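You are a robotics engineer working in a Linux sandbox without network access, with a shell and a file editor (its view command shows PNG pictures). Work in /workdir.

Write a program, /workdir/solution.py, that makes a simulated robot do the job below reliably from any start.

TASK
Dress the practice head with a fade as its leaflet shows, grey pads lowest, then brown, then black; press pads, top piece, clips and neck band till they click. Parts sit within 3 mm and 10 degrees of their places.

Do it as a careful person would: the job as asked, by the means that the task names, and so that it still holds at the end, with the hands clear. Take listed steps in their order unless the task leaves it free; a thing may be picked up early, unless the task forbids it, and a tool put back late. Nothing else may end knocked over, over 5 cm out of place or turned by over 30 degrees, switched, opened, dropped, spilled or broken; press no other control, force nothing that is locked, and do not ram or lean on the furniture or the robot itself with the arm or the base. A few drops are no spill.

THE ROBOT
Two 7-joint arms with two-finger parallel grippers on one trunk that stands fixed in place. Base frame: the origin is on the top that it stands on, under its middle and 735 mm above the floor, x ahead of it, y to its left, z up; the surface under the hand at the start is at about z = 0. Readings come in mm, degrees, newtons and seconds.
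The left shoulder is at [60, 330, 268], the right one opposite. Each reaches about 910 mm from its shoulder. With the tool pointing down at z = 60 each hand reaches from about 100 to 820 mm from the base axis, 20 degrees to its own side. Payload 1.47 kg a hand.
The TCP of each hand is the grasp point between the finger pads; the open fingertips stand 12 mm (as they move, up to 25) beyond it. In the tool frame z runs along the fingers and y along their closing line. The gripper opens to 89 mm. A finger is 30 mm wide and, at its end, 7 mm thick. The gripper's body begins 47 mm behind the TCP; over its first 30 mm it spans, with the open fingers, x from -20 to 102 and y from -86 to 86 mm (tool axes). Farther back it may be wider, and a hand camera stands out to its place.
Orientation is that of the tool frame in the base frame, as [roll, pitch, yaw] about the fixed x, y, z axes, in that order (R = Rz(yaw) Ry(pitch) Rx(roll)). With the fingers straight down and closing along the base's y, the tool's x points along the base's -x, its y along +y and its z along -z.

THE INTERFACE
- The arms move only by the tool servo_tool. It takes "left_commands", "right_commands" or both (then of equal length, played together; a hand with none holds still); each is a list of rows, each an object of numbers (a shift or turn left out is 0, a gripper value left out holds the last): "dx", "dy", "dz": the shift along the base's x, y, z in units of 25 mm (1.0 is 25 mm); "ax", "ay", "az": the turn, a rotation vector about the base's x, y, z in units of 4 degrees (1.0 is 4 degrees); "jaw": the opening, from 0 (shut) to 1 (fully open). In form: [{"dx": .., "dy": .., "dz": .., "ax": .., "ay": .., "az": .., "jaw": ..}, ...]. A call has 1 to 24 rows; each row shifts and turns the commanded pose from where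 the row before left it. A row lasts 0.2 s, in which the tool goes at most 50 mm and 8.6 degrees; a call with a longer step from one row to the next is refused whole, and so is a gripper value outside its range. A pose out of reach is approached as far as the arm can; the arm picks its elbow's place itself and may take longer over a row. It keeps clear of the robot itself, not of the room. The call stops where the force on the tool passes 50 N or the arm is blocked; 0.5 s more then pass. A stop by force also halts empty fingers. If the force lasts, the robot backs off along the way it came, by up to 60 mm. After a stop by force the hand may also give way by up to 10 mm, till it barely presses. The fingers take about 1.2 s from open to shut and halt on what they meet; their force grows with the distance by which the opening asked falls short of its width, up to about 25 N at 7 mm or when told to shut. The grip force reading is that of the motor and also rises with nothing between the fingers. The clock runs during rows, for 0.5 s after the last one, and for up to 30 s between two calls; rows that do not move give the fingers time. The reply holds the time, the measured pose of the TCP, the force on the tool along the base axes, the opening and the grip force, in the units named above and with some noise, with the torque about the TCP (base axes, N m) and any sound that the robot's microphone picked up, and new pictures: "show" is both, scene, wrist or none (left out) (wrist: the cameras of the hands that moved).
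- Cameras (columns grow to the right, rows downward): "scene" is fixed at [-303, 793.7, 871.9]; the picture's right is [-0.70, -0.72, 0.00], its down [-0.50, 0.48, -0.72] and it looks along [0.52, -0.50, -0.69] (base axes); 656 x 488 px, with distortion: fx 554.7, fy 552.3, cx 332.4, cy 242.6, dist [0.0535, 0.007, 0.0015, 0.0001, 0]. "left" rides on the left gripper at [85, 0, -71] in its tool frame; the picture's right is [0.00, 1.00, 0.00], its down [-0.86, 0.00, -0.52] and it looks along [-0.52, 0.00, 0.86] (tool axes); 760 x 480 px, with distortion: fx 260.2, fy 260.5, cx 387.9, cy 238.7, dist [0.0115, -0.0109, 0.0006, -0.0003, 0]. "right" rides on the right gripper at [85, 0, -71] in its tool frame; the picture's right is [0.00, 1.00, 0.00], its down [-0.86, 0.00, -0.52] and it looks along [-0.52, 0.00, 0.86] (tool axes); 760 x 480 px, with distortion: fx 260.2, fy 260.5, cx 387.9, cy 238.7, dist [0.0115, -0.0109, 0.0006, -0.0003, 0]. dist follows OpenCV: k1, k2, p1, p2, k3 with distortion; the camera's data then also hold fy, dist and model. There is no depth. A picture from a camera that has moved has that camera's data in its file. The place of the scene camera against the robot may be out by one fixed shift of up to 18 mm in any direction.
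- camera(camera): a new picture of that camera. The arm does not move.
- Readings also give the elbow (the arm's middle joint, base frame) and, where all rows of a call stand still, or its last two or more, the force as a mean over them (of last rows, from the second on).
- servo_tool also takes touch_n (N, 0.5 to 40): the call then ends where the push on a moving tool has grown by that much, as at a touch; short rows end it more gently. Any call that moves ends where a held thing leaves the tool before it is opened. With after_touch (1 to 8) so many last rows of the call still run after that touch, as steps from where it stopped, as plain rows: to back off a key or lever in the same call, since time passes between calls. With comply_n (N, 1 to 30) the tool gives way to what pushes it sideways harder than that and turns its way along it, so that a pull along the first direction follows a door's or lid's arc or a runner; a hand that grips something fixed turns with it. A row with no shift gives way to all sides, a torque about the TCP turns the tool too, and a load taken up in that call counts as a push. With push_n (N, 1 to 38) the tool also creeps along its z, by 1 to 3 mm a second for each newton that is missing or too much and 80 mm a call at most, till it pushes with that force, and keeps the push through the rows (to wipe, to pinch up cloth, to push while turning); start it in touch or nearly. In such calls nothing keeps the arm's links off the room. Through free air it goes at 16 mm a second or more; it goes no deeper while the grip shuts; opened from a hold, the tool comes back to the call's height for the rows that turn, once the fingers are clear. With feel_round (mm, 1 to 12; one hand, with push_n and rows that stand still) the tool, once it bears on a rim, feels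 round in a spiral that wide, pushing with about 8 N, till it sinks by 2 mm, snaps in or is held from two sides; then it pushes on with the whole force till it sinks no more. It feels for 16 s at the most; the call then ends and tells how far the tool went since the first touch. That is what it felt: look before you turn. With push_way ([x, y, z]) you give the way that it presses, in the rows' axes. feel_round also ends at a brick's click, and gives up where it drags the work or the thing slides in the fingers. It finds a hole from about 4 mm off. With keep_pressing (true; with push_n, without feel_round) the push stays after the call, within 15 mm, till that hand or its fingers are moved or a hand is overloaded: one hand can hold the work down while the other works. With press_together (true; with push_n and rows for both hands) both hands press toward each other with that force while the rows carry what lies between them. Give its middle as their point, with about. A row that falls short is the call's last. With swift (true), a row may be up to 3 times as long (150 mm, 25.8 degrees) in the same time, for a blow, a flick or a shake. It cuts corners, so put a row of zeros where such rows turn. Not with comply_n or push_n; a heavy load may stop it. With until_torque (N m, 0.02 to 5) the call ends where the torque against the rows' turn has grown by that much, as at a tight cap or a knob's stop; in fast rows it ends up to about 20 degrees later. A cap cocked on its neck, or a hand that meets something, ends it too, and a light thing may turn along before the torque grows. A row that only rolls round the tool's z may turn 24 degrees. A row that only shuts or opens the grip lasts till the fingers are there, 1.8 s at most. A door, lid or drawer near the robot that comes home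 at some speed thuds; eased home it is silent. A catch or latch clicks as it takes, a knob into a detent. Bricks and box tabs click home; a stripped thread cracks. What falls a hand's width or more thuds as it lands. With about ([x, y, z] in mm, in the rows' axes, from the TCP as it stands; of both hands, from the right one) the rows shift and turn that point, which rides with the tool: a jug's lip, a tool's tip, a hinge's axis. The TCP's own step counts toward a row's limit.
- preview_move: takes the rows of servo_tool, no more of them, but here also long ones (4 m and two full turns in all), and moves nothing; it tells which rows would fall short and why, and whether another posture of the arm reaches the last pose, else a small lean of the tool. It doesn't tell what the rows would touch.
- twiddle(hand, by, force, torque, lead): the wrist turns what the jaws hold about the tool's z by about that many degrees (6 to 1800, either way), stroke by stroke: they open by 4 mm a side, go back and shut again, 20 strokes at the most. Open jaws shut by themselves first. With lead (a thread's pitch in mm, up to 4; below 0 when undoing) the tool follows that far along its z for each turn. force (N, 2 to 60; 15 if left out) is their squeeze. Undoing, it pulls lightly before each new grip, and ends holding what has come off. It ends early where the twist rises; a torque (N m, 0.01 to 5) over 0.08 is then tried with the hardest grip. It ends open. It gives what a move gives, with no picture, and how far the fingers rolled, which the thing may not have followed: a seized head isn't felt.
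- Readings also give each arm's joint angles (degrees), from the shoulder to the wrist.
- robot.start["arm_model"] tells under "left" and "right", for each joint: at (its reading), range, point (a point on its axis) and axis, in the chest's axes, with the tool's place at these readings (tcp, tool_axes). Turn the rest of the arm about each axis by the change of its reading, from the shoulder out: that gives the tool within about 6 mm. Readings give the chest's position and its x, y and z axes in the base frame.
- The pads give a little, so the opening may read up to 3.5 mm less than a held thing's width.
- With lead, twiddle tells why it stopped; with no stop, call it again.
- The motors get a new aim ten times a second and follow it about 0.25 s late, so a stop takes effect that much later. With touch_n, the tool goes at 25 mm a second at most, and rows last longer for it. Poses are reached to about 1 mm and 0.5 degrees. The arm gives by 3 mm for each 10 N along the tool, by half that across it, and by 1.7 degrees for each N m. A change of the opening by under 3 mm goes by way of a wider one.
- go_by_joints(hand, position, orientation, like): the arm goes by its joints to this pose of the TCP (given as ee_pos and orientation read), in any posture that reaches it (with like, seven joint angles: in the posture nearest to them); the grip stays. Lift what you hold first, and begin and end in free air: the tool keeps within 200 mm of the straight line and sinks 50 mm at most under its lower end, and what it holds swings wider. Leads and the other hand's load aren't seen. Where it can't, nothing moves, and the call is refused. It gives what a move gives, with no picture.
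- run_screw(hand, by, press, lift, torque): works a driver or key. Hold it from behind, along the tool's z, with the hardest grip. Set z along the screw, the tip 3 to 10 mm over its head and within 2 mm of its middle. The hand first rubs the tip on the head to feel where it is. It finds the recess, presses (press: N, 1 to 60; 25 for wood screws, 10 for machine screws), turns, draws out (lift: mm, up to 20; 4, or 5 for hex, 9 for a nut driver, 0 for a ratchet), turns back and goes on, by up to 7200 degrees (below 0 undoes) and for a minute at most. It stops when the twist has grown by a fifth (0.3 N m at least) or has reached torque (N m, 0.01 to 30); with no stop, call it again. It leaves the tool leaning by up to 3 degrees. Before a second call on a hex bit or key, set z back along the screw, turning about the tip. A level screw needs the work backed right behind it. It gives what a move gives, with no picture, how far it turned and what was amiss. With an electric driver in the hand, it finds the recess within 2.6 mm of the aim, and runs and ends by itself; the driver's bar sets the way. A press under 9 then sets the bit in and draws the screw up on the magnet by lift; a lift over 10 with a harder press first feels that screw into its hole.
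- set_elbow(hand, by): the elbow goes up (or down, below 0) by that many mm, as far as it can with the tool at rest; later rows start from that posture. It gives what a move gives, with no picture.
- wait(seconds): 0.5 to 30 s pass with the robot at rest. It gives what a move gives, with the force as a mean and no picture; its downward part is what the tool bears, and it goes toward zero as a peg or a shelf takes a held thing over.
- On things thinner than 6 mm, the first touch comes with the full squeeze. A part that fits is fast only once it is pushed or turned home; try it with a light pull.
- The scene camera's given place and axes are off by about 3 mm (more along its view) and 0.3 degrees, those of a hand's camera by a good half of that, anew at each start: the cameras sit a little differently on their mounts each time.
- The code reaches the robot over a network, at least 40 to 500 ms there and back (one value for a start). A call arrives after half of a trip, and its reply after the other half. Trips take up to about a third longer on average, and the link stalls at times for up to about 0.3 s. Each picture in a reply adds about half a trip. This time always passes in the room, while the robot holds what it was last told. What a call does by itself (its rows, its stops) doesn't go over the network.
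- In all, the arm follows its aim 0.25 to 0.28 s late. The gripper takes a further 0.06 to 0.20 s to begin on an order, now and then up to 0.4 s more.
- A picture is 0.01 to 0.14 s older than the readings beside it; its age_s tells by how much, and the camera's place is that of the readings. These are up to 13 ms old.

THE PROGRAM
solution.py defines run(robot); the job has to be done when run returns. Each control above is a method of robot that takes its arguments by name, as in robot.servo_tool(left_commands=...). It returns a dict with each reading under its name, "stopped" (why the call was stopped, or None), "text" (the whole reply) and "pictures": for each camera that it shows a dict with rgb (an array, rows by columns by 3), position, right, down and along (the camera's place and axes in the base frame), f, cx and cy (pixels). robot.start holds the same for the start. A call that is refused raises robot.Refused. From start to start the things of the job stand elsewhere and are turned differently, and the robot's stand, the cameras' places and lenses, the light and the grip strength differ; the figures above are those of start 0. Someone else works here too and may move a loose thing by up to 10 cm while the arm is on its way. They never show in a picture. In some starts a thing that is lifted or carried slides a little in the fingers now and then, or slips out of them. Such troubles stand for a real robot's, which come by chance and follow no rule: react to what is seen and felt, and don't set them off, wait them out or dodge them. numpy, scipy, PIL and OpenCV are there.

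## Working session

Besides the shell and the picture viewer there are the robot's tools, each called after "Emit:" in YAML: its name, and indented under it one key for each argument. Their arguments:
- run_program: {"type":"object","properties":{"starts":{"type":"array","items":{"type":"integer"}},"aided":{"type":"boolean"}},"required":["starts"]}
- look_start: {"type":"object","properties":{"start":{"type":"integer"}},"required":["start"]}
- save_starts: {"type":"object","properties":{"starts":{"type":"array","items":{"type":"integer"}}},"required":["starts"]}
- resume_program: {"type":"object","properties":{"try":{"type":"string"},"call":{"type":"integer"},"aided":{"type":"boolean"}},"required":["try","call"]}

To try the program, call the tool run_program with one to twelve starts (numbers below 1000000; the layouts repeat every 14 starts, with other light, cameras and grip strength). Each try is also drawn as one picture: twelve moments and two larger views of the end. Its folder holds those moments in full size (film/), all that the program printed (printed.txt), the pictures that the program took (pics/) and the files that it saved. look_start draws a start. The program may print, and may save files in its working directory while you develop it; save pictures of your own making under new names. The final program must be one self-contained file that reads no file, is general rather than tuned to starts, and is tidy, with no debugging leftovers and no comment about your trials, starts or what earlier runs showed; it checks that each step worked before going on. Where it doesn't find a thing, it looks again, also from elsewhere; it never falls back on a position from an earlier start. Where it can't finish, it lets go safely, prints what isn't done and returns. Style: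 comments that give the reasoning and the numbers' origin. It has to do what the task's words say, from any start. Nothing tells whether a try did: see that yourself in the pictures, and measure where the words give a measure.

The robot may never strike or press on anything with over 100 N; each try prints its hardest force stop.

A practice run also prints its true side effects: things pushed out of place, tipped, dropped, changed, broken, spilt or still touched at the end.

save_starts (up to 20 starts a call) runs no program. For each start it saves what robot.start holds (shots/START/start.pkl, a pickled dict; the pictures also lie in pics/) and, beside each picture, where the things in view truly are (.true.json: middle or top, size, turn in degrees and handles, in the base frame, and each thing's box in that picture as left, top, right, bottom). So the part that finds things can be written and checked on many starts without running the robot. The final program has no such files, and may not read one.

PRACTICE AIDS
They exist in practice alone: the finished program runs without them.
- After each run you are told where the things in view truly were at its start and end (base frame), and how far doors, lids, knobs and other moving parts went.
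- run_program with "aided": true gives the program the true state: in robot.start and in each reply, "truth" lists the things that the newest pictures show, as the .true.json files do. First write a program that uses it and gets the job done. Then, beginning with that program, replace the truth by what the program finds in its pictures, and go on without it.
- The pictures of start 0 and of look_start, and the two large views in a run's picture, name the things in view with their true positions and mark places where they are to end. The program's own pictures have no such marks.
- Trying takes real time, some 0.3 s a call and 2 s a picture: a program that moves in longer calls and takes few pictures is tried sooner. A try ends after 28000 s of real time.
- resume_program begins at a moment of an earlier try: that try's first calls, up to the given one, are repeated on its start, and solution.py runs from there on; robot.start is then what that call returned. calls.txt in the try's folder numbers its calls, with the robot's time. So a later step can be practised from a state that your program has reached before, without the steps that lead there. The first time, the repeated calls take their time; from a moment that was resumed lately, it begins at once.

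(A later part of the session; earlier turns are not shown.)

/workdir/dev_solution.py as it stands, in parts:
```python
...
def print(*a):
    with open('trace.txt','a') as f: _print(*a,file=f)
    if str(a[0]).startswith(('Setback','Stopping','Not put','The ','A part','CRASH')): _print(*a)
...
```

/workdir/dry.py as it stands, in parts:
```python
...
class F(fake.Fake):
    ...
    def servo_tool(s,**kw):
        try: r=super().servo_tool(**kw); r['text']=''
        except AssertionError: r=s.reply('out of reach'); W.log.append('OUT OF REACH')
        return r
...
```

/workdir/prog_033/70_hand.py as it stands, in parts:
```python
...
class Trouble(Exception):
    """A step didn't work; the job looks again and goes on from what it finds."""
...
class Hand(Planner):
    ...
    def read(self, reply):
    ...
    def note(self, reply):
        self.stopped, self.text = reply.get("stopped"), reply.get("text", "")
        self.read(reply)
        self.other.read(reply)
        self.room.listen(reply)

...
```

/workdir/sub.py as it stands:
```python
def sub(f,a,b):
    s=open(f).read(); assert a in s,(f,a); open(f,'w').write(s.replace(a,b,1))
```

View /workdir/v/a.jpg

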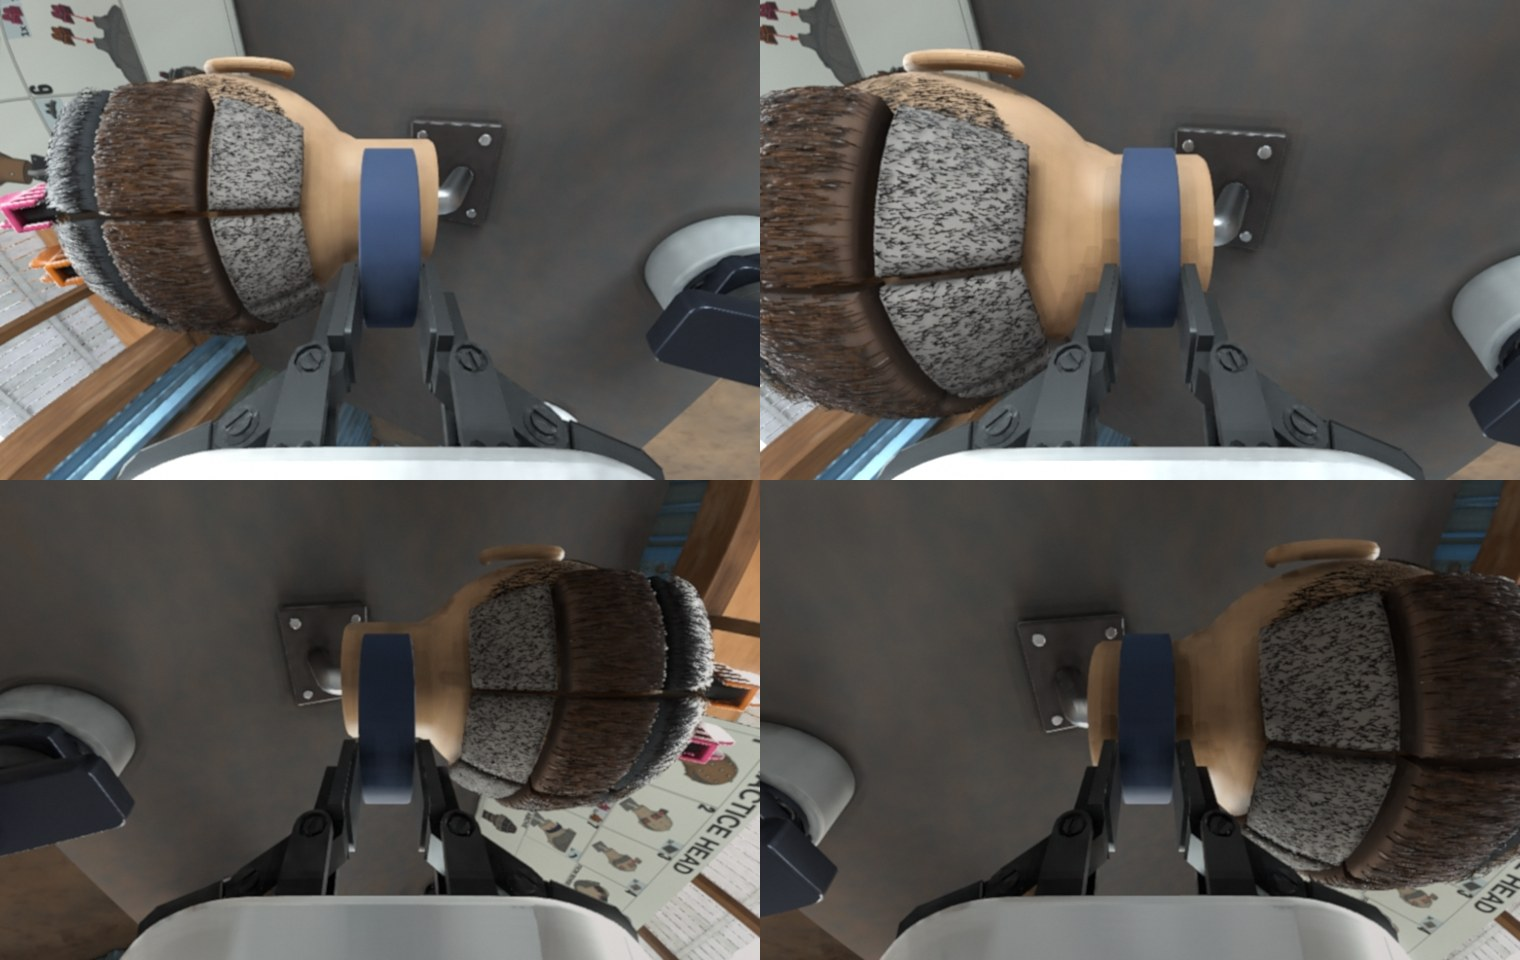

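```bash
cd /workdir && cat prog/60_arm.py prog/65_room.py | grep -v '#DEV'; sed -n 1,200p prog/70_hand.py | grep -v '#DEV'
```

```text
# ---------------------------------------------------------------------------------- kinematics

# Link lengths, as in robot.start["arm_model"]: shoulder to elbow, elbow to wrist, wrist to TCP.
UPPER_ARM = np.array([52.5, 0, 293.0])
FOREARM = np.array([-77.5, 0, 342.5])
WRIST = np.array([-76.0, 0, 247.0])

# Balls that cover the arm: link, centre in that link's frame, radius. Link 0 is the column.
ARM_BALLS = np.array([
    (0, 0, 0, -268, 66), (0, 0, 0, -225, 52), (0, 0, 0, -185, 52), (0, 0, 0, -145, 52),
    (0, -68, 0, -238, 28), (0, 0, 0, -100, 54), (0, 0, 0, -50, 58), (1, 0, -20, 0, 58),
    (2, 0, 60, 0, 56), (2, 0, 62, 50, 54), (2, 0, 58, 100, 54), (2, 0, 0, 115, 50),
    (2, 0, 0, 165, 48), (3, 0, 0, 215, 48), (3, 15, 10, 260, 52), (3, 52, 20, 293, 56),
    (4, 0, -55, 0, 54), (4, -40, -55, 45, 52), (4, -75, -48, 88, 52), (4, -77, 0, 100, 48),
    (4, -77, 0, 150, 46), (5, 0, 0, -140, 46), (5, 20, 0, -95, 44), (5, 20, 20, -50, 44),
    (5, 0, 35, 0, 44), (6, 0, -35, 0, 48), (6, -40, -20, 0, 52), (6, -76, 0, -10, 44),
    (6, -76, 0, 35, 44), (6, -76, 0, 75, 44)], float)
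BALL_LINK = ARM_BALLS[:, 0].astype(int)


def hand_balls(gap):
    """Balls that cover the gripper and its camera in the tool frame, the last 20 mm of the
    fingers left out: those go where the work is."""
    tip, inner = tip_length(gap), gap / 2
    balls = [(86, 0, -86, 24), (55, 0, -105, 16), (-40, 0, -100, 26)]
    for side in (-1, 1):
        balls += [(0, 14 * side, -135, 38), (3, 20 * side, -100, 36), (5, 26 * side, -70, 29),
                  (0, (inner + 30) * side, tip - 77, 16), (0, (inner + 17) * side, tip - 56, 17),
                  (0, (inner + 2) * side, tip - 36, 17)]
    return np.array(balls, float)


def wrap(degrees):
    return (degrees + 180) % 360 - 180


class Arm:
    """One arm's geometry. The left arm is the right one's mirror image, so its odd joints read
    the other way round; joint angles are kept here with the right arm's signs."""

    def __init__(self, start, hand):
        model = start["arm_model"][hand]
        odd = np.sign(model["axis"][0][2])
        self.sign = np.array([odd, 1, odd, 1, odd, 1, odd])
        self.base = shift(*np.add(start["chest position"], model["point"][0]))
        self.low, self.high = np.array(model["range"]).T
        self.cover = np.c_[ARM_BALLS[:, 1:4] * [1, odd, 1], np.ones(len(ARM_BALLS))]

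    def frames(self, joints):
        """The frames of the column, the six links and the tool, for each row of joint angles."""
        q = np.atleast_2d(joints).T
        steps = (turn("z", q[0]), turn("y", q[1]), turn("z", q[2]),
                 shift(*UPPER_ARM) @ turn("y", q[3]), shift(*FOREARM) @ turn("z", q[4]),
                 turn("y", q[5]), shift(*WRIST) @ turn("z", q[6] + 180))
        first = np.broadcast_to(self.base, steps[0].shape)
        return np.stack(list(itertools.accumulate(steps, np.matmul, initial=first)), 1)

    def balls(self, joints, on_tool):
        """Centres and radii of the arm's balls, followed by those given in the tool frame."""
        frames = self.frames(joints)
        arm = (frames[:, BALL_LINK, :3] @ self.cover[..., None])[..., 0]
        hand = on_tool[:, :3] @ frames[:, 7, :3, :3].transpose(0, 2, 1) + frames[:, 7, None, :3, 3]
        return np.concatenate([arm, hand], 1), np.r_[ARM_BALLS[:, 4], on_tool[:, 3]]

    def slack(self, joints):
        """How far the tightest joint is from its end."""
        return np.minimum(joints - self.low, self.high - joints).min(-1)

    def postures(self, pose, step=2.0):
        """The postures that reach a pose. With the last joint fixed the wrist's place is known
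        and the other six follow in closed form, so that joint is swept."""
        q7 = np.repeat(np.arange(-172.0, 173, step), 2)
        link6 = pose @ turn("z", -q7 - 180) @ shift(*-WRIST)
        reach = link6[:, :3, 3] - self.base[:3, 3]
        upper, fore = norm(UPPER_ARM), norm(FOREARM)
        with np.errstate(invalid="ignore"):
            bend = np.arccos(((reach ** 2).sum(1) - upper ** 2 - fore ** 2) / (2 * upper * fore))
            q4 = np.degrees(bend + np.arcsin(UPPER_ARM[0] / upper) - np.arcsin(FOREARM[0] / fore))
            in4 = FOREARM + turn("y", -q4)[:, :3, :3] @ UPPER_ARM
            in6 = np.einsum("nij,ni->nj", link6[:, :3, :3], reach)
            spread = np.arccos(in4[:, 2] / np.hypot(in6[:, 0], in6[:, 2]))
        q6 = np.degrees(np.arctan2(-in6[:, 0], in6[:, 2]) + spread * np.resize([1, -1], len(q7)))
        in5 = np.einsum("nij,nj->ni", turn("y", q6)[:, :3, :3], in6)
        q5 = np.degrees(np.arctan2(0, in4[:, 0]) - np.arctan2(in5[:, 1], in5[:, 0]))
        link3 = link6 @ turn("y", -q6) @ turn("z", -q5) @ turn("y", -q4)
        q1 = np.degrees(np.arctan2(link3[:, 1, 2], link3[:, 0, 2]))
        q2 = np.degrees(np.arccos(np.clip(link3[:, 2, 2], -1, 1)))
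        q3 = np.degrees(np.arctan2(link3[:, 2, 1], -link3[:, 2, 0]))
        joints = wrap(np.r_[np.c_[q1, q2, q3, q4, q5, q6, q7],
                            np.c_[q1 + 180, -q2, q3 + 180, q4, q5, q6, q7]])
        return joints[self.slack(joints) > 3]

    def follow(self, joints, poses):
        """The postures that the arm passes when the tool goes through these nearby poses with
        the least joint motion, for several first postures at once. NaN: it can't follow."""
        joints, passed = np.atleast_2d(joints).copy(), []
        for pose in poses:
            for _ in range(3):
                frames = self.frames(joints)
                tool = frames[:, 7]
                axes = np.stack([frames[:, j + 1, :3, 2 - j % 2] for j in range(7)], 1)
                levers = tool[:, None, :3, 3] - frames[:, 1:, :3, 3]
                jacobian = np.concatenate([np.cross(axes, levers) / 300, axes], -1)
                twist = np.cross(tool[:, :3, :3], pose[:3, :3], axis=-2).sum(-1) / 2
                error = np.c_[(pose[:3, 3] - tool[:, :3, 3]) / 300, twist]
                gram = jacobian.transpose(0, 2, 1) @ jacobian + 1e-4 * np.eye(6)
                joints += np.degrees(jacobian @ np.linalg.solve(gram, error[..., None]))[..., 0]
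            passed.append(np.where(norm(error, axis=1, keepdims=True) < 0.002, joints, np.nan))
        return np.stack(passed, 1)


# ------------------------------------------------------------------------------------ the room

class Part:
    """A loose part and where it was last seen."""

    def __init__(self, kind, pose, trust=0.0):
        self.kind, self.pose = kind, pose
        self.overlap = -1.0  # of its silhouette with its colour, 0.7 to 0.9 for a true part
        self.fit = 0.0  # the share of its outline that lay on edges
        self.lead = 0.0  # by how much that was more than with the part turned another way
        self.trust = trust  # all that, together with how near and how fully it was seen
        self.measured_by = None  # the hand that has had a close look at it

    @property
    def place(self):
        return carry(self.pose, self.kind.middle)

    @property
    def pieces(self):
        return carry(self.pose, self.kind.pieces)

    def distance(self, points):
        return box_distance(carry(inverse(self.pose), points), self.kind.low, self.kind.high)


def head_distance(points):
    """Distance from the head with its pads and its stand, for points in the head's frame."""
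    skull = carry(inverse(SKULL), points)
    ear = np.stack([points[..., 0], abs(points[..., 1]), points[..., 2]], -1)
    return np.min([
        norm(skull, axis=-1) - SKULL_RADIUS,
        np.maximum(norm(skull - [0, 0, 9], axis=-1) - 103, skull[..., 0] + 30),  # pads
        norm(skull - [25, 0, -45], axis=-1) - 62,  # jaw
        np.maximum(rod_distance(skull, (0, 0, 0), (0, 0, -140)) - 50, -137 - skull[..., 2]),  # neck
        rod_distance(ear, (0, 82, 100), (28, 80, 112)) - 20,
        rod_distance(points, (-147, 0, 0), (-147, 0, 88)) - 13,  # post
        box_distance(points, (-178, -52, 0), (-93, 52, 9))], 0)  # foot plate


def leaflet_distance(points):
    depth, half, height = LEAFLET_FACE
    face = (points[..., 2] * depth - points[..., 0] * height) / np.hypot(depth, height)
    return np.maximum(face, box_distance(points, (0, -half, 0), (LEAFLET_DEPTH, half, height)))


def mast_distance(points):
    """Distance from the robot's camera mast: its foot, sloping plate, pole and top."""
    plate = carry(turn("y", -14) @ shift(-73, 0, -109), points)
    return np.min([rod_distance(points, (0, 0, 0), (0, 0, 60)) - 52,
                   box_distance(plate, (-215, -28, -26), (3, 28, 3)),
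                   rod_distance(points, (-10, 0, 120), (-230, 0, 1000)) - 25,
                   rod_distance(points, (-230, 0, 900), (-100, 0, 900)) - 110], 0)


class Room:
    """What the arms have to keep clear of, apart from the table and each other."""

    def __init__(self):
        self.head = self.leaflet = None
        self.wanted = set(KINDS.values())  # the kinds that are still to be put on
        self.parts = []
        self.fallen = {}  # where a part of a kind was lost; only such kinds may lie overturned
        self.unchecked = []  # the kinds that haven't been looked for there since
        self.missed = set()  # the kinds for which the whole table was searched in vain
        self.snaps = 0  # how many were heard in all
        self.fast = 0  # how many parts are latched on the head

    @property
    def crowned(self):
        return KINDS["top"] not in self.wanted

    def listen(self, reply):
        """A part snaps as it latches and pops as it comes loose."""
        sounds = " ".join(re.findall(r"heard: (.*)", reply.get("text", "")))
        snaps = len(re.findall(r"snap|click", sounds))
        self.snaps += snaps
        self.fast += snaps - sounds.count("pop")

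    def lose(self, kind, place):
        self.fallen[kind.name] = place * [1, 1, 0]
        self.unchecked.append(kind.upright)

    def inside(self, points):
        """How far points lie inside the edges of our stretch of the table."""
        x, y, _ = np.moveaxis(carry(inverse(self.head), points), -1, 0)
        return np.min([x - TABLE_X[0], TABLE_X[1] - x, y - NEXT_JOB, TABLE_LEFT - y], 0)

    def fixed_distance(self, points):
        gaps = [mast_distance(points)]
        if self.head is not None:
            local = carry(inverse(self.head), points)
            gaps += [head_distance(local), TABLE_X[1] + 10 - local[..., 0],  # the wall
                     box_distance(local, (100, -2000, 0), (400, NEXT_JOB, 280)),
                     box_distance(local, (-250, -2000, 0), (400, NEXT_JOB - 20, 70))]
        if self.crowned:
            skull = carry(inverse(SKULL), local)
            gaps.append(np.maximum(norm(skull, axis=-1) - 103, 76 - skull @ [-0.26, 0, 0.97]))
        if self.leaflet is not None:
            gaps.append(leaflet_distance(carry(inverse(self.leaflet), points)) - 3)
        else:
            gaps.append(points[..., 2] - LEAFLET_FACE[2] + 300 * (points[..., 0] < 160))
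        return np.min(gaps, 0)

    def distance(self, points, ignore=None):
        """`ignore` is what the hand works on: a loose part, or "head" for its tufts and clips."""
        gaps = self.fixed_distance(points)
        if self.crowned and ignore != "head":
            crown = carry(inverse(self.head @ STUD_FRAMES[-1]), points)
            gaps = np.minimum(gaps, box_distance(crown, (-29, -26, 0), (29, 16, 45)))
        low = points[..., 2] < 150
        others = [part.distance(points[low]) for part in self.parts if part is not ignore]
        gaps[low] = np.min([gaps[low], *others], 0)
        return gaps


# -------------------------------------------------------------------------------------- moving

class Trouble(Exception):
    """A step didn't work; the job looks again and goes on from what it finds."""


class OutOfReach(Trouble):
    """No plan was found; the next one is made with less caution."""


class GiveUp(Exception):
    """The job can't be finished."""


# The robot stops by itself before a hand, its fingertips taken as 18 mm balls, enters these balls
# round its columns (sounded out with preview_move).
KEEP_OUT = np.array([(60, y, z, radius) for y in (-330, 330)
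                     for z, radius in ((65, 78), (164, 68), (255, 69))], float)

# The best posture for some work and its merit, then all that will do and theirs. A merit of 0
# leaves nothing to wish.
Station = collections.namedtuple("Station", "joints merit choices merits")
Haul = collections.namedtuple("Haul", "merit postures")


def tip_balls(gap):
    """Balls that cover the last 20 mm of the fingers."""
    tip, inner = tip_length(gap), gap / 2
    return np.array([(x, (inner + r) * side, tip - back, r) for side in (-1, 1)
                     for x, back, r in ((-5, 4, 4), (5, 4, 4), (-8, 15, 7), (8, 15, 7))])


def leg(a, b):
    """Postures every 2 degrees along the straight way between two."""
    return np.linspace(a, b, int(abs(b - a).max() / 2) + 2)


def peril(places):
    """The merit that it costs to carry a part through these places. The higher it would fall
    from, the farther it would bounce and roll: off the table, or in behind the leaflet."""
    heights = np.asarray(places)[:, 2]
    return norm(np.diff(places, axis=0), axis=1) @ (heights[1:] * heights[:-1]) / 2e6


def low_paths(room, first, last, balls, part):
    """Paths of the tool between two poses, straight or bowed and turning either way round, each
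    as low as the balls on the tool allow. The least perilous come first."""
    way, yaw, paths = (last - first)[:3, 3], heading(last @ inverse(first)), {}
    side = np.cross(way, [0, 0, 1]) / (norm(way[:2]) + 1)
    levels = np.arange(min(first[2, 3], last[2, 3]), 420, 15)
    for bow, spin in itertools.product(range(-225, 226, 75), (yaw % 360, yaw % 360 - 360)):
        count = int(max(np.hypot(norm(way), 2.3 * bow) / 45, abs(spin) / 22)) + 3
        shares = np.linspace(0, 1, count)[:, None]
        tilt = six_of(turn("z", -spin) @ last @ inverse(first))
        path = turn("z", spin * shares[:, 0]) @ [nudge(six) for six in shares * tilt] @ first
        path[:, :3, 3] = first[:3, 3] + shares * way + np.sin(np.pi * shares) * bow * side
        between = path[1:-1]
        between[:, 2, 3] = 0
        centres = np.array([carry(pose, balls[:, :3]) for pose in between])
        space = room.distance(centres + levels[:, None, None, None] * [0, 0, 1], part) - balls[:, 3]
        between[:, 2, 3] = np.where(space.min(2) < 28, levels[:, None] + 15, levels[0]).max(0)
        steps = abs(shares - shares.T) * count
        for slope in (70, 25):  # mm from one pose to the next; the arm may need the gentler rise
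            between[:, 2, 3] = (path[:, 2, 3] - slope * steps).max(1)[1:-1]
            paths[path.tobytes()] = path.copy()
    return sorted(paths.values(), key=lambda path: peril(path[:, :3, 3]) + len(path) / 10)


def chain(first, layers, last, judged, least):
    """The best Haul from one station to another through one posture of each layer, or None if its
    merit is under `least`. Each posture continues the best of the ways that end near it."""
    ways, merits = first.choices[:, None], first.merits
    for postures in [*layers, last.choices]:
        steps = cdist(postures, ways[:, -1], "chebyshev")
        totals = np.where(steps < 45, merits - (steps / 35) ** 2, -np.inf)
        hopeful = totals.max(1) + last.merit > least
        if not hopeful.any():
            return None
        ways = np.concatenate([ways[totals.argmax(1)], postures[:, None]], 1)[hopeful]
        merits = totals.max(1)[hopeful]
        merits += last.merits[hopeful] if postures is last.choices else judged(ways[:, -1])
    return Haul(merits.max(), list(ways[merits.argmax()])) if merits.max() > least else None


class Planner:
    """Chooses one arm's postures and ways."""

    MARGIN = 18.0  # kept on the way: it covers the balls' fit and the arm's lag
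    OWN_MARGIN = 8.0  # by this much the robot's idea of its own size may differ from ours
    BORDER = 140.0  # a part is carried this far inside the table's edges, never over the floor

    def __init__(self, start, name, room):
        self.name, self.room, self.arm = name, room, Arm(start, name)
        self.other = None
        self.hold = None  # what it holds
        self.joints = np.array(start[name + "_joint angles"]) * self.arm.sign
        self.gap = float(start[name + "_finger_gap"])
        # At rest the arm is folded and points outward, off the work.
        self.rest = np.array([115 * np.sign(self.arm.base[1, 3]), -20, 0, 115, 0, 85, 0.0])
        self.random = np.random.default_rng(0)
        self.trail = collections.deque(maxlen=8)  # the last stops, the newest first
        self.daring = False
        self.barred = []  # tool poses that have failed, so that something else is tried next

    def dare(self, daring):
        """Forget what has failed. If `daring`, leave it to the robot to keep clear of itself, and
        carry parts up to the table's edge."""
        self.barred, self.daring = [], daring

    @property
    def here(self):
        return Station(self.joints, 0.0, self.joints[None], np.zeros(1))

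    def load(self):
        """Balls round the fingertips and what they hold, in the tool frame."""
        held = [self.hold.kind.balls_at(self.hold.pose)] if self.hold else []
        return np.concatenate([tip_balls(self.gap), *held])

    def clearance(self, joints, gap, load=(), ignore=None, other=None):
        """The least distance from anything, for each posture. `load` are more balls on the tool;
        `other` is the other arm's posture, its rest if left out."""
        fingers = [(0, side * gap / 2, tip_length(gap) - 10, 18) for side in (-1, 1)]
        on_tool = np.r_[hand_balls(gap), np.reshape(load, (-1, 4)), fingers]
        centres, radii = self.arm.balls(joints, on_tool)
        link = np.r_[BALL_LINK, np.full(len(on_tool) - 2, 7), 8, 8]
        theirs, their_radii = self.other.arm.balls(
            self.other.rest if other is None else other,
            np.r_[hand_balls(self.other.gap), self.other.load()])

        def between(mine, places, sizes):
            a = centres[:, mine]
            square = ((a ** 2).sum(-1)[:, :, None] + (places ** 2).sum(-1)[:, None]
                      - 2 * a @ places.transpose(0, 2, 1))
            return (np.sqrt(abs(square)) - radii[mine, None] - sizes).min((1, 2))

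        moving, upper = (2 <= link) & (link <= 7), (link == 2) | (link == 3)
        room = np.minimum(self.room.distance(centres[:, moving], ignore), centres[:, moving, 2])
        wrist = len(ARM_BALLS)  # beyond it the arms may come close, to pass a part
        own = np.min([between(moving, theirs[:, :wrist], their_radii[:wrist]) - 10,
                      between(link >= 4, KEEP_OUT[None, :, :3], KEEP_OUT[:, 3]),
                      between(link == 5, centres[:, link == 2], radii[link == 2]) - 7], 0)
        own -= self.OWN_MARGIN * (-0.5 if self.daring else 1)
        return np.min([(room - radii[moving]).min(1), own,
                       between(moving, theirs[:, wrist:], their_radii[wrist:]),
                       between(link >= 6, centres[:, upper], radii[upper])], 0)

    def station(self, poses, gap, ignore=None, other=None):
        """The best posture at the last of these poses for working at the first, or None."""
        if any(np.less(apart(pose, bar), (15, 5)).all() for bar in self.barred for pose in poses):
            return None
        starts = self.arm.postures(poses[0])
        if len(starts):
            starts = starts[self.clearance(starts, gap, (), ignore, other) > 0]
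        if not len(starts):
            return None
        ways = self.arm.follow(starts[::1 + len(starts) // 60], poses)
        ways = ways[np.isfinite(ways).all((1, 2))]
        if not len(ways):
            return None
        clear = self.clearance(ways.reshape(-1, 7), gap, (), ignore, other).reshape(len(ways), -1)
        slack = self.arm.slack(ways).min(1)
        # A stretched elbow or wrist makes the joints race; a low elbow drifts into things.
        stretch = np.minimum(ways[..., 3] - 30, abs(ways[..., 5])).min(1)
        elbow, wrist = self.arm.frames(ways[:, 0])[:, 4:6, 2, 3].T
        merit = (np.minimum(clear.min(1), 20) + 0.3 * np.minimum(clear[:, -1], 50)
                 + 0.4 * np.minimum(slack, 30) + 0.3 * np.minimum(stretch, 20) + elbow / 50 - 64)
        # A flipped wrist, an arm wound round its column or one that lies on its side is a long way
        # from all other postures.
        wound = abs(ways[:, 0, 0] + ways[:, 0, 2])
        merit -= (10 * (ways[:, 0, 5] < 0) + np.maximum(wound - 130, 0) / 4
                  + np.maximum(wrist - elbow - 70, 0) / 5)
        merit -= np.maximum(ways[..., 3].max(1) - 150, 0)  # the robot shuns a tightly folded arm
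        merit[(clear.min(1) < 0) | (slack < 5)] = -np.inf
        best = np.argmax(merit - abs(ways[:, -1] - self.joints).max(1) / 40)
        found = Station(ways[best, -1], merit[best], ways[:, -1], merit)
        return found if np.isfinite(found.merit) else None

    def haul(self, first, last, gap, load, part=None, least=-np.inf):
        """The best way to carry a part low from one station to another, or None if there is none
        with more merit than `least`. The stations' merits count toward that."""
        def judged(postures):
            clear = self.clearance(postures, gap, load, part)
            flaws = np.maximum(self.MARGIN - clear, 0) + np.maximum(postures[:, 3] - 150, 0)
            return np.where(clear > 4, -flaws / 4, -np.inf)

        ends, best = self.arm.frames([first.joints, last.joints])[:, 7], None
        border = min(*(self.room.inside(ends[:, :3, 3]) - 15), self.BORDER)
        for path in low_paths(self.room, *ends, np.r_[hand_balls(gap), load], part):
            layers = [self.arm.postures(pose, 4) for pose in path[1:-1]]
            risk = peril(path[:, :3, 3])
            # Most paths fail on the joints alone, which is much quicker to find out.
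            found = (self.room.inside(path[:, :3, 3]).min() > border
                     and chain(first, layers, last, lambda postures: 0, least + risk)
                     and chain(first, layers, last, judged, least + risk))
            if found:
                passed = np.concatenate(list(map(leg, found.postures, found.postures[1:])))
                clear = self.clearance(passed, gap, load, part)
                if clear.min() > min(*(clear[[0, -1]] - 3), 12):
```

```bash
cd /workdir && sed -n 201,470p prog/70_hand.py | grep -v '#DEV'
```

```text
                    best = found._replace(merit=found.merit - risk)
                    least = best.merit + 5  # a smaller gain isn't worth the search
        return best

    def passable(self, ends, margin=MARGIN):
        """The test of whether postures may be passed on the way between these two."""
        load = self.load()

        def room_at(joints):
            space = self.clearance(joints, self.gap, load, other=self.other.joints)
            tools = self.arm.frames(joints)[:, 7, :3, 3]
            return space, tools[:, 2], self.hold and self.room.inside(tools)

        end_space, end_height, end_inside = room_at(ends)
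        floor = min(*(end_height - 10), 95)  # the fingertips then clear a pad that stands on end
        border = self.hold and min(*(end_inside - 15), 0 if self.daring else self.BORDER)

        def free(joints):
            space, height, inside = room_at(joints)
            # The ends may be tighter than the margin, so it builds up away from them.
            wanted = end_space - 1 + abs(joints[:, None] - ends).max(-1) / 2
            clear = (space >= np.minimum(wanted.min(1), margin)) & (height > floor)
            return clear & (inside > border) if self.hold else clear

        return free

    def stops(self, ends, free):
        """Postures to try on the way between two, the shortest detours first."""
        for spread in (12, 25, 40, 60, 80, 80, 100, 100):
            stops = (ends[0] + self.random.random((3000, 1)) * (ends[1] - ends[0])
                     + self.random.normal(0, spread, (3000, 7)))
            # With the tool pointing up or the elbow low, the robot may choose another posture.
            frames = self.arm.frames(stops)
            elbows, tools = frames[:, 4, 2, 3], frames[:, 7]
            plain = (tools[:, 2, 2] < -0.3) & (elbows > np.maximum(tools[:, 2, 3], 420))
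            plain &= (self.arm.slack(stops) > 8) & (stops[:, 3] < 155)
            stops = np.r_[stops[plain][:200], [self.rest]]
            yield from sorted(stops[free(stops)], key=lambda at: norm(at - ends, axis=1).sum())[:50]
            if spread > 40:  # a tight corner is best left the way it was entered
                yield from self.trail

    def route(self, goal, margin=MARGIN):
        """Postures from here to the goal between which the joints can go straight, if any."""
        ends = np.array([self.joints, goal])
        free = self.passable(ends, margin)

        def open_leg(a, b):
            return free(leg(a, b)[::6]).all() and free(leg(a, b)).all()

        def shortened(first, *rest):
            far = max(i for i, stop in enumerate(rest) if i == 0 or open_leg(first, stop))
            return [rest[far]] + (shortened(*rest[far:]) if rest[far + 1:] else [])

        def grow(tree, stop):
            """Lead one of a tree's ways toward a stop. Gives that way if it gets there."""
            way = tree[0]
            if not open_leg(way[-1], stop):
                way = min(tree, key=lambda known: norm(known[-1] - stop))
                passed = leg(way[-1], stop)
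                blocked = np.flatnonzero(~free(passed))
                if len(blocked):
                    if blocked[0] > 6:
                        tree.append(way + [passed[blocked[0] - 3]])
                    return None
            tree.append(way + [stop])
            return way

        if open_leg(*ends):
            return [goal]
        trees = [[[ends[0]]], [[ends[1]]]]  # ways grow from both ends till they meet
        for stop in self.stops(ends, free):
            there, back = (grow(tree, stop) for tree in trees)
            if there and back:
                return shortened(*there, stop, *back[::-1])
        return []

    def straightened(self, postures):
        """The stops of a haul: postures are left out where going straight is about as safe."""
        def risk(passed):
            return peril(self.arm.frames(passed)[:, 7, :3, 3])

        free, stops = self.passable(np.array([postures[0], postures[-1]])), []
        while len(postures) > 1:
            far = len(postures) - 1
            while far > 1:
                straight = leg(postures[0], postures[far])
                if risk(straight) < 1.1 * risk(postures[:far + 1]) + 0.2 and free(straight).all():
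                    break
                far -= 1
            postures = postures[far:]
            stops.append(postures[0])
        return stops

    def direct(self, goal):
        """Whether go_by_joints may take the straight way there: it wants the tool within 200 mm
        of the straight line and 50 mm at most under its lower end."""
        tools = self.arm.frames(leg(self.joints, goal))[:, 7, :3, 3]
        bow = norm(tools - np.linspace(tools[0], tools[-1], len(tools)), axis=1).max()
        return bow < 170 and tools[[0, -1], 2].min() - tools[:, 2].min() < 35


class Hand(Planner):
    """One arm with its gripper and camera."""

    def __init__(self, robot, name, room):
        super().__init__(robot.start, name, room)
        self.robot = robot
        self.skew = np.eye(4)  # how the camera truly sits
        self.head = None  # the head's pose as this hand measured it
        # The TCP's reading and the camera's place differ by a steady millimetre; everything is
        # measured with the camera, so its frame is used.
        tool = View(robot.start["pictures"][name]).tool
        self.bias = tool[:3, 3] - robot.start[name + "_ee_pos"]
        self.read(robot.start)
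        self.aim = self.pose  # the pose last commanded
        self.stopped, self.text = None, ""

    def read(self, reply):
        place, angles, joints, self.force, self.gap = (
            np.float64(reply[f"{self.name}_{what}"])
            for what in ("ee_pos", "orientation", "joint angles", "ft_force", "finger_gap"))
        self.pose = shift(*(place + self.bias))
        self.pose[:3, :3] = Rotation.from_euler("xyz", angles, degrees=True).as_matrix()
        self.joints = joints * self.arm.sign

    def note(self, reply):
        self.stopped, self.text = reply.get("stopped"), reply.get("text", "")
        self.read(reply)
        self.other.read(reply)
        self.room.listen(reply)

    def servo(self, rows, **options):
        self.note(self.robot.servo_tool(**{self.name + "_commands": rows}, **options))

    def move(self, *stages, gap=None, hold=0, **options):
        """Straight lines through stages of (pose, mm per row). True if it got to the end."""
        rows, aims = [], [self.aim]
        for pose, pace in stages:
            first = aims[-1]
            way = pose[:3, 3] - first[:3, 3]
            twist = six_of(pose @ inverse(first))[3:]
            count = int(max(1, np.ceil(norm(way) / pace), np.ceil(norm(twist) / 6)))
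            row = dict(zip(("dx", "dy", "dz", "ax", "ay", "az"),
                           (np.r_[way / 25, twist / 4] / count).tolist()))
            rows += [row if gap is None else {**row, "jaw": gap / OPEN}] * count
            aims.append(pose)
        rows += [{"dx": 0.0}] * hold
        for first in range(0, len(rows), 24):
            self.servo(rows[first:first + 24], **options)
            if "out of reach" in self.text:
                self.barred.append(aims[-1])
            if self.stopped or "out of reach" in self.text:
                self.aim = self.pose
                if "row's line" in self.text:  # after a touch the aim stays on the line
                    way = way / norm(way)
                    self.aim = shift(*way * (way @ (self.pose - aims[-1])[:3, 3])) @ aims[-1]
                return False
        self.aim = aims[-1]
        return True

    def grip(self, gap):
        self.servo([{"jaw": float(np.clip(gap / OPEN, 0, 1))}])

    def close_on(self, grasp):
        """Shut the fingers. True if they halt at the grasp's width, give or take their padding."""
        self.grip(0)
        return abs(self.gap - grasp.width) < 4 + abs(grasp.askew) / 2

    def let_go(self, gap):
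        self.grip(gap)
        self.hold = None

    def check_hold(self):
        """The fingers shut fully once their part has slipped out."""
        if self.hold and (self.gap < 3 or "left the tool" in self.text):
            kind, self.hold = self.hold.kind, None
            self.room.lose(kind, self.pose[:3, 3])
            raise Trouble(f"the {kind.title} slipped out of the fingers")

    def back_off(self, *stages):
        """A move into free air, taken up again if it is stopped."""
        if not self.move(*stages):
            self.move(stages[-1])

    def feel_round(self, way):
        """Press gently and circle till the part finds its seat."""
        self.servo([{"dx": 0.0}] * 3, push_n=12, feel_round=5, push_way=way.tolist())
        self.aim = self.pose

    def travel(self, goal, alone=True):
        """Go to a posture by a free way. With `alone`, the other arm makes room first."""
        if alone:
            self.other.park()
        pose = self.arm.frames(goal)[0, 7]
        for _ in range(4):
            stops = self.route(goal) or self.route(goal, self.MARGIN / 2)
            for stop in stops:
                self.trail.appendleft(self.joints)
                if not self.go(stop):
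                    break
            if max(apart(self.aim, pose)) < 1:
                return
            if not stops:
                break
        self.barred.append(pose)
        raise Trouble(f"the {self.name} arm found no way")

    def bring(self, station):
        """Carry the held part to a station: low over the table if the arm can, else by any way."""
        self.other.park()
        for _ in range(3):
            haul = self.haul(self.here, station, self.gap, self.load())
            if not haul:
                break
            if all(self.go(stop) for stop in self.straightened(haul.postures)):
                return
        self.travel(station.joints)

    def go(self, goal, halvings=3):
        """One leg by the joints, in halves if it is too long for one call. False if it is refused
        or ends with the elbow elsewhere: the way on has to be planned anew then."""
        if self.direct(goal):
            pose = self.arm.frames(goal)[0, 7]
            angles = Rotation.from_matrix(pose[:3, :3]).as_euler("xyz", degrees=True)
            try:
                self.note(self.robot.go_by_joints(
                    hand=self.name, position=(pose[:3, 3] - self.bias).tolist(),
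                    orientation=angles.tolist(), like=(goal * self.arm.sign).tolist()))
            except self.robot.Refused:
                pass
            else:
                self.aim = self.pose if self.stopped else pose
                self.check_hold()
                if self.stopped:
                    raise Trouble(f"the {self.name} arm stopped: {self.stopped}")
                elbows = self.arm.frames([self.joints, goal])[:, 4, :3, 3]
                return norm(elbows[0] - elbows[1]) < 25
        return (halvings > 0 and self.go((self.joints + goal) / 2, halvings - 1)
                and self.go(goal, halvings - 1))

    def park(self):
        if apart(self.pose, self.arm.frames(self.rest)[0, 7])[0] > 20:
            self.travel(self.rest, alone=False)

    def look(self):
        reply = self.robot.camera(camera=self.name)
        self.room.listen(reply)
        return self.view_of(reply)

    def view_of(self, reply):
        """This hand's picture in a reply, with balls round what it may show of the arms."""
        own, other = (hand.arm.balls(hand.joints, hand_balls(hand.gap))
                      for hand in (self, self.other))
        arms = np.r_[np.c_[own[0][0], own[1]][:np.sum(BALL_LINK < 6)], np.c_[other[0][0], other[1]]]
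        return View(reply["pictures"][self.name], self.skew, self.gap, arms)
```

```bash
cd /workdir && cat prog/75_table.py prog/78_held.py | grep -v '#DEV'
```

```text
# --------------------------------------------------------------------------- finding the parts

def ramp(values, low, high):
    return np.clip((values - low) / (high - low), 0, 1)


def weighted_blur(image, weight, sigma):
    """Blur that takes in only the weighted pixels, from four times as far where there are none."""
    weight = weight.astype(np.float32)[..., None]
    both = np.concatenate([image * weight, weight], -1)
    both = blur(both, sigma) + 0.02 * blur(both, 4 * sigma) + 1e-4 * both.mean((0, 1))
    return both[..., :-1] / (both[..., -1:] + 1e-12)


def table_in(view, room):
    """The mask of the pixels that see our stretch of the table past the fixtures and the arms."""
    height, width = view.rgb.shape[:2]
    pixels = np.stack(np.meshgrid(np.arange(1.5, width, 4), np.arange(1.5, height, 4)), -1)
    ways = view.rays(pixels)
    length = view.place[2] / np.maximum(-ways[:, 2], 0.05)
    free = (ways[:, 2] < -0.3) & (room.inside(view.place + ways * length[:, None]) > 6)
    ways, length = ways[free], length[free]
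    centres, radii = view.arms[:, :3] - view.place, view.arms[:, 3] + 5
    along = ways @ centres.T
    nearest = np.clip(along, 0, length[:, None])
    hit = ((centres ** 2).sum(1) + nearest * (nearest - 2 * along) < radii ** 2).any(1)
    gone = np.full(len(ways), 20.0)
    for _ in range(40):  # each ray advances by as much as is surely empty
        going = np.flatnonzero(~hit & (gone < length))
        gaps = room.fixed_distance(view.place + ways[going] * gone[going, None])
        hit[going] = gaps < 2
        gone[going] += np.maximum(gaps, 6)
    free[free] = ~hit
    mask = cv2.resize(free.reshape(pixels.shape[:2]).astype(np.float32), (width, height))
    return (mask > 0.9) & (view.own_hand() == 0)


COLOURS = {"orange": (1, 0, -1), "pink": (1, -1, 0), "band": (-1, 0, 1)}  # what sets them off


class Sight:
    """What one picture shows of the loose parts."""

    def __init__(self, view, room):
        self.view, self.open = view, table_in(view, room)
        kinds = [*KINDS.values(), *(kind for kind in OVERTURNED if kind.name in room.fallen)]
        self.kinds = [kind for kind in kinds if kind.upright in room.wanted]
        # What was sought in vain may stand on an edge, so that its silhouette hardly fits.
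        self.least = {kind: 0.2 if kind in room.missed else 0.5 for kind in self.kinds}
        tone = view.tones
        # Fine contrast: about 0.003 on the bare table and over 0.025 on any hair.
        busy = blur(abs(view.detail), 1.2)
        # The band and the clips are smooth too, but tinted.
        tint = blur(tone[..., 1], 1.5)
        tinted = abs(tint - np.median(np.r_[tint[self.open & (busy < 0.012)], 0])) > 0.16
        islands = self.islands(busy)
        bare = self.open & (cv2.dilate(busy + islands, disc(3)) < 0.012) & ~tinted
        table = cv2.resize(weighted_blur(tone[2::4, 2::4], bare[2::4, 2::4], 4), busy.shape[::-1])
        light, warm, rose = np.moveaxis(blur(tone, 0.7) - table, -1, 0)
        pink, band = ramp(rose, 0.15, 0.35), ramp(-warm, 0.17, 0.3)
        orange = ramp(warm + 0.3 * ramp(light, 0, 0.8), 0.5, 0.7) * (1 - pink)  # gloss pales it
        plain = (1 - cv2.dilate(np.max([pink, band, orange], 0), disc(2))) * self.open
        edged = cv2.dilate(ramp(busy, 0.01, 0.02), disc(2))
        rough = cv2.erode(edged, disc(4)) * plain
        # An overturned piece of hair shows its smooth back as an island, and its sides round it.
        backs = cv2.erode(np.maximum(edged, cv2.dilate(islands, disc(10))), disc(4))
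        backs = np.maximum(backs, tinted) * cv2.dilate(islands, disc(16)) * plain
        # Against the table, a grey back is 0.45 lighter, a brown one 0.26 warmer and a black one
        # 0.12 cooler.
        light, warm, _ = np.moveaxis(weighted_blur(tone - table, islands, 2.5), -1, 0)
        self.likeness = {"grey back": backs * ramp(light, 0.2, 0.3),
                         "brown back": backs * ramp(warm, 0.1, 0.18),
                         "black back": backs * ramp(-warm, 0.03, 0.06)}
        # Likewise grey hair is 0.15 lighter, black 0.75 darker and brown 0.3 warmer.
        light, warm, _ = np.moveaxis(weighted_blur(tone - table, rough, 2.5), -1, 0)
        brown, dark = ramp(warm, 0.08, 0.18), ramp(-light, 0.15, 0.35)
        self.likeness.update(black=rough * (1 - brown) * dark, brown=rough * brown, band=band,
                             orange=orange, pink=pink, grey=rough * (1 - brown) * (1 - dark))
        self.hair = rough  # of whatever colour

    def islands(self, busy):
        """The mask of the smooth patches that edges cut off from the table. The top piece, the
        largest part, covers some 10000 square mm."""
        tone = blur(self.view.tones, 1.5)
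        grain = busy * np.exp(tone[..., 0])  # in grey levels it is the same in light and dark
        edges = ((grain > 2.5 * np.median(np.r_[grain[self.open], 0]))
                 | (norm(np.gradient(tone, axis=(0, 1)), axis=(0, 3)) > 0.03))
        calm = self.open & (cv2.dilate(edges.astype(np.uint8), disc(4)) == 0)
        _, labels, areas, _ = self.blobs(calm)
        return ((100 < areas) & (areas < 11000)).astype(np.float32)[labels]

    def blobs(self, mask):
        """A mask's patches: their spans in pixels, labels, areas on the table and middles."""
        _, labels, stats, middles = cv2.connectedComponentsWithStats(mask.astype(np.uint8))
        areas = [0] + [size * self.scale(at) ** 2 for size, at in zip(stats[1:, 4], middles[1:])]
        return stats[:, 2:4].max(1), labels, np.array(areas), middles

    def shows(self, part):
        """False if the part's place is in plain view from above and it isn't there."""
        covered, up = self.view.shadow(part.pieces) > 0, self.view.place - part.place
        seen = covered & self.open
        return (up[2] < 0.75 * norm(up) or seen.sum() < 30 + 0.5 * covered.sum()
                or self.likeness[part.kind.colour][seen].mean() > 0.3)

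    def confirms(self, part, wary):
        """Whether a part that was measured still lies at that place. Unless `wary`, it is enough
        that something does."""
        # Seen at a slant, a part shines and loses its colour, but stays full of edges.
        like = np.maximum(self.likeness[part.kind.colour], self.hair)
        pixel, yaws = self.view.project(part.place), [heading(part.pose)]
        there, nearby = (self.match(part.kind, like, pixel, play, yaws).overlap for play in (4, 30))
        pose, fit = self.fit_outline(part.kind, part.pose)
        outlined = fit > 0.55 and apart(pose, part.pose)[0] < 3
        return there > 0.3 and (not wary or outlined or there > nearby - 0.05)

    def parts(self):
        """The parts in the picture: each blob of a colour, the largest first, is given to the
        kind that explains it best."""
        found, unexplained = [], self.open.copy()
        for colour, like in self.likeness.items():
            kinds = [kind for kind in self.kinds if kind.colour == colour]
            untried = blur(like, 1.0) > 0.5
            for _ in range(8 * bool(kinds)):
                spans, labels, areas, middles = self.blobs(untried & unexplained)
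                blob = areas.argmax()
                if areas[blob] < 0.2 * min(np.prod((kind.high - kind.low)[:2]) for kind in kinds):
                    break
                matches = [self.match(kind, like * unexplained, middles[blob], spans[blob] // 2)
                           for kind in kinds]
                best = max(match.overlap for match in matches)
                matches = [self.settle(match) for match in matches
                           if match.overlap > max(self.least[match.kind], best - 0.1)]
                if matches:
                    found.append(max(matches, key=lambda match: match.trust))
                    unexplained &= self.view.shadow(found[-1].pieces, 3) == 0
                else:
                    untried &= labels != blob
        return found

    def scale(self, pixel):
        """The mm that one pixel spans on the table."""
        place = self.view.at_height(pixel, 10)
        return carry(inverse(self.view.pose), place)[2] / self.view.focal[0]

    def match(self, kind, like, pixel, play, yaws=None):
        """The part within `play` pixels whose silhouette overlaps best with its likeness."""
        view, best = self.view, Part(kind, None)
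        place = view.at_height(pixel, kind.lying_at((0, 0), 0)[2] @ np.r_[kind.middle, 1])
        half = int(min(0.75 * norm(kind.high - kind.low) / self.scale(pixel), 200)) + 6
        corner = np.round(pixel) - half

        def window(image):
            move = np.c_[np.eye(2), play - corner]
            return cv2.warpAffine(image.astype(np.float32), move, (2 * (half + play),) * 2)

        # A hidden pixel counts a little against a pose, so that no part is put out of sight.
        like, counted = window(like), 0.3 + 0.7 * window(self.open)
        for yaw in yaws or range(0, 180 if kind.symmetric else 360, 12):
            stamp = np.zeros((2 * half,) * 2, np.float32)
            for piece in view.project(carry(kind.lying_at(place, yaw), kind.pieces)) - corner:
                cv2.fillConvexPoly(stamp, cv2.convexHull(np.round(piece).astype(np.int32)), 1)
            ring = cv2.dilate(stamp, disc(2 + half // 10)) - stamp
            inside, area, outside = (cv2.matchTemplate(image, mask, cv2.TM_CCORR) for image, mask
                                     in ((like, stamp), (counted, stamp), (like, ring)))
            _, overlap, _, at = cv2.minMaxLoc(inside / (area + 1.5 * outside + 1))
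            if overlap > best.overlap:
                best.pose = kind.lying_at(view.at_height(pixel + at - play, place[2]), yaw)
                best.overlap = overlap
        return best

    def fit_outline(self, kind, pose):
        """Shift and turn a part on the table till its outline lies on the picture's edges. Gives
        its pose and the share of the outline that fits."""
        view, middle = self.view, shift(*carry(pose, kind.middle))
        if kind.name in COLOURS:
            colour = view.rgb @ np.float32(COLOURS[kind.name]) / np.median(view.rgb[::4, ::4])
            find = functools.partial(steepest_fall, colour, least=0.03)
        else:
            find = functools.partial(outermost_edge, view.slope)

        def moved(trial):
            return middle @ nudge(trial) @ inverse(middle) @ pose

        def misses(trial):
            return edges.misses(moved(trial))

        values = np.zeros(6)
        for reach in (5, 3.5, 2.5, 2.5):
            points, normals = outline(view, kind.pieces, moved(values))
            pixels = view.project(carry(moved(values), points))
            shown = sample(self.open.astype(np.float32), (pixels + 2 * normals)[None])[0] > 0.99
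            if shown.sum() < 8:
                return pose, 0.0
            edges = Edges(view, moved(values), points[shown], normals[shown],
                          functools.partial(find, reach=reach))
            values = adjust(misses, values, np.array([20, 20, 0, 0, 0, 30.0]), reach / 4)
        return moved(values), np.exp(-misses(values) ** 2 / 2).sum() / edges.sought

    def settle(self, part):
        """Let the outline settle a part's pose, and which of its ends is the wide one."""
        kind, middle, starts = part.kind, part.place, [part.pose]
        if not kind.symmetric:
            # A side in shadow looks black and so may a shadow itself. Either puts the silhouette
            # off and may favour the wrong end, so the fit begins from several poses.
            if kind.colour in ROWS:
                starts.append(self.match(kind, self.hair, self.view.project(middle), 12).pose)
            starts = [kind.lying_at(carry(pose, kind.middle + (x, y, 0)), heading(pose) + end)
                      for pose in starts for end in (0, 180)
                      for x, y in ((0, 0), (4, 0), (-4, 0), (0, 3), (0, -3))]
        fits = [self.fit_outline(kind, start) for start in starts]
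        part.pose, part.fit = max(fits, key=lambda found: found[1])
        part.lead = min((part.fit - fit for pose, fit in fits if apart(pose, part.pose)[1] > 45),
                        default=1.0)
        around = self.view.shadow(part.pieces, 5)
        hidden = 1 - (around & self.open).sum() / (around.sum() + 1)
        part.trust = (part.overlap + 0.4 * part.fit - 0.5 * hidden
                      - norm(middle - self.view.place) / 2000)
        return part


# ----------------------------------------------------------------------- a part in the fingers

class Hold:
    """A part in a hand. The first picture is taken as it is grasped, while its pose is known;
    later ones are compared with that to see how far it has slid."""

    HALF, PLAY = 10, 32  # half a patch's width and how far it is looked for, in pixels

    def __init__(self, kind, grasp, pose, view):
        self.kind, self.grasp, self.view = kind, grasp, view
        self.first = self.pose = pose  # in the tool frame
        self.slide = np.zeros(6)  # from the one to the other
        self.touched_early = False  # on its way down to the table

    def patches(self, now):
        """Points on the part's outline and on its face, in the tool frame, each with a map of how
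        well the patch round it matches the new picture nearby."""
        before, pieces = self.view, carry(self.first, self.kind.pieces)
        mask = before.shadow(carry(before.tool, pieces), 3) & (1 - before.own_hand(2))
        # An edge may be light on dark in one picture and dark on light in the next.
        marks = [(point, "slope") for point in outline(before, pieces, before.tool, 10)[0]]
        if self.kind.colour in ROWS:
            middle = carry(self.first, [0, 0, -SKULL_RADIUS])
            marks += [(top, "detail") for top in pieces[:, 1::2].mean(1)
                      if (top - middle) @ (MOUNT[:3, 3] - top) > 0]
        elif self.kind.name in TUFTS:
            # The fingers hide a clip's sides, but not its ends and those of its steel spring.
            ends = np.r_[box([0], (-19, 19), [2.3]), box([0], (-15, -13, 13, 15), [5])]
            marks += [(end, "slope") for end in carry(self.first, ends)]
        for point, look in marks:
            def cut(image, half):
                return cv2.getRectSubPix(image.astype(np.float32), (2 * half + 1,) * 2,
                                         tuple(before.project(carry(before.tool, point))))

            counted = np.round(cut(mask, self.HALF))
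            if counted.mean() > 0.45:
                yield point, np.nan_to_num(cv2.matchTemplate(
                    cut(getattr(now, look), self.HALF + self.PLAY),
                    cut(getattr(before, look), self.HALF), cv2.TM_CCOEFF_NORMED, mask=counted))

    def update(self, now):
        """Follow the part in a new picture: its patches vote on how it has moved."""
        found = list(self.patches(now))
        if not found:
            return
        points, maps = map(np.array, zip(*found))
        pixels = now.project(carry(now.tool, points))
        pivot = np.array([0, 0, tip_length(self.grasp.width) - 4])
        # Between the fingers a part can slide and pivot, and a pad also rolls on its sloping
        # sides. The smallest move that explains the picture is taken; the more so for a clip,
        # which shows few patches and is held by the fingers' whole width.
        spread = np.array([4, 0.7, 4.5, 3, 7, 2.5])
        doubt = 0.012 * np.array([1, 3, 1, 3, 3, 3]) if self.kind.name in TUFTS else 0.004

        def votes(slides):
            turns = Rotation.from_rotvec(slides[:, 3:], degrees=True).as_matrix()
            moved = (turns @ (points - pivot).T).transpose(2, 0, 1) + pivot + slides[:, :3]
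            steps = now.project(carry(now.tool, moved)) - pixels[:, None] + self.PLAY
            likeness = [sample(image, step[None])[0] for image, step in zip(maps, steps)]
            return np.mean(likeness, 0) - norm(slides * doubt, axis=1)

        random, best = np.random.default_rng(0), np.tile(self.slide, (40, 1))
        for reach in (1, 1, 1, 0.5, 0.3, 0.2, 0.12, 0.07, 0.04, 0.02):
            slides = np.r_[best, random.normal(np.repeat(best, 100, 0), reach * spread)]
            best = slides[np.argsort(-votes(slides))[:40]]
        # Along the camera's line of sight the pose is unsure by a millimetre or two, so it is
        # only changed for a move that clearly shows.
        new, old = votes(np.array([best[0], self.slide]))
        if new > max(old + 0.06, 0.2):
            self.slide = best[0]
            self.pose = shift(*pivot) @ nudge(self.slide) @ shift(*-pivot) @ self.first
```

```bash
cd /workdir && python3 - <<'E'
from sub import sub
sub('prog/70_hand.py','''        self.note(self.robot.servo_tool(**{self.name + "_commands": rows}, **options))
''','''        try:
            self.note(self.robot.servo_tool(**{self.name + "_commands": rows}, **options))
        except self.robot.Refused as refusal:
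            raise Trouble(f"the {self.name} arm refused a move: {refusal}") from refusal
''')
E
sh build.sh; awk 'length>100' lib.py; cp lib.py solution.py
python3 - <<'E'
import ast,collections
src=open('solution.py').read(); t=ast.parse(src)
names=collections.Counter()
for n in ast.walk(t):
    if isinstance(n,ast.Name) and isinstance(n.ctx,ast.Load): names[n.id]+=1
    if isinstance(n,ast.Attribute) and isinstance(n.ctx,ast.Load): names[n.attr]+=1
for n in ast.walk(t):
    if isinstance(n,(ast.FunctionDef,ast.ClassDef)) and not names[n.name]: print('unused def',n.name)
    if isinstance(n,ast.Name) and isinstance(n.ctx,ast.Store) and not names[n.id] and n.id!='_': print('unused name',n.id)
    if isinstance(n,ast.Attribute) and isinstance(n.ctx,ast.Store) and not names[n.attr]: print('unused attr',n.attr)
    if isinstance(n,ast.alias) and not names[n.asname or n.name]: print('unused import',n.name)
for f in ast.walk(t):
    if isinstance(f,ast.FunctionDef):
        loads={n.id for n in ast.walk(f) if isinstance(n,ast.Name) and isinstance(n.ctx,ast.Load)}
        st={n.id for n in ast.walk(f) if isinstance(n,ast.Name) and isinstance(n.ctx,ast.Store)}|{a.arg for a in f.args.args}
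        u=st-loads-{'_'}
        if u: print(f.name,u)
E
timeout 400 python3 dry.py 0 0 3 2>&1 | tail -3
```

```text
unused def run
carry_to {'self'}
3 cpu 53 calls 310 pics 77 relays 1 legs 36 len 5333 peril 103 maxz 315 The head is dressed.
```

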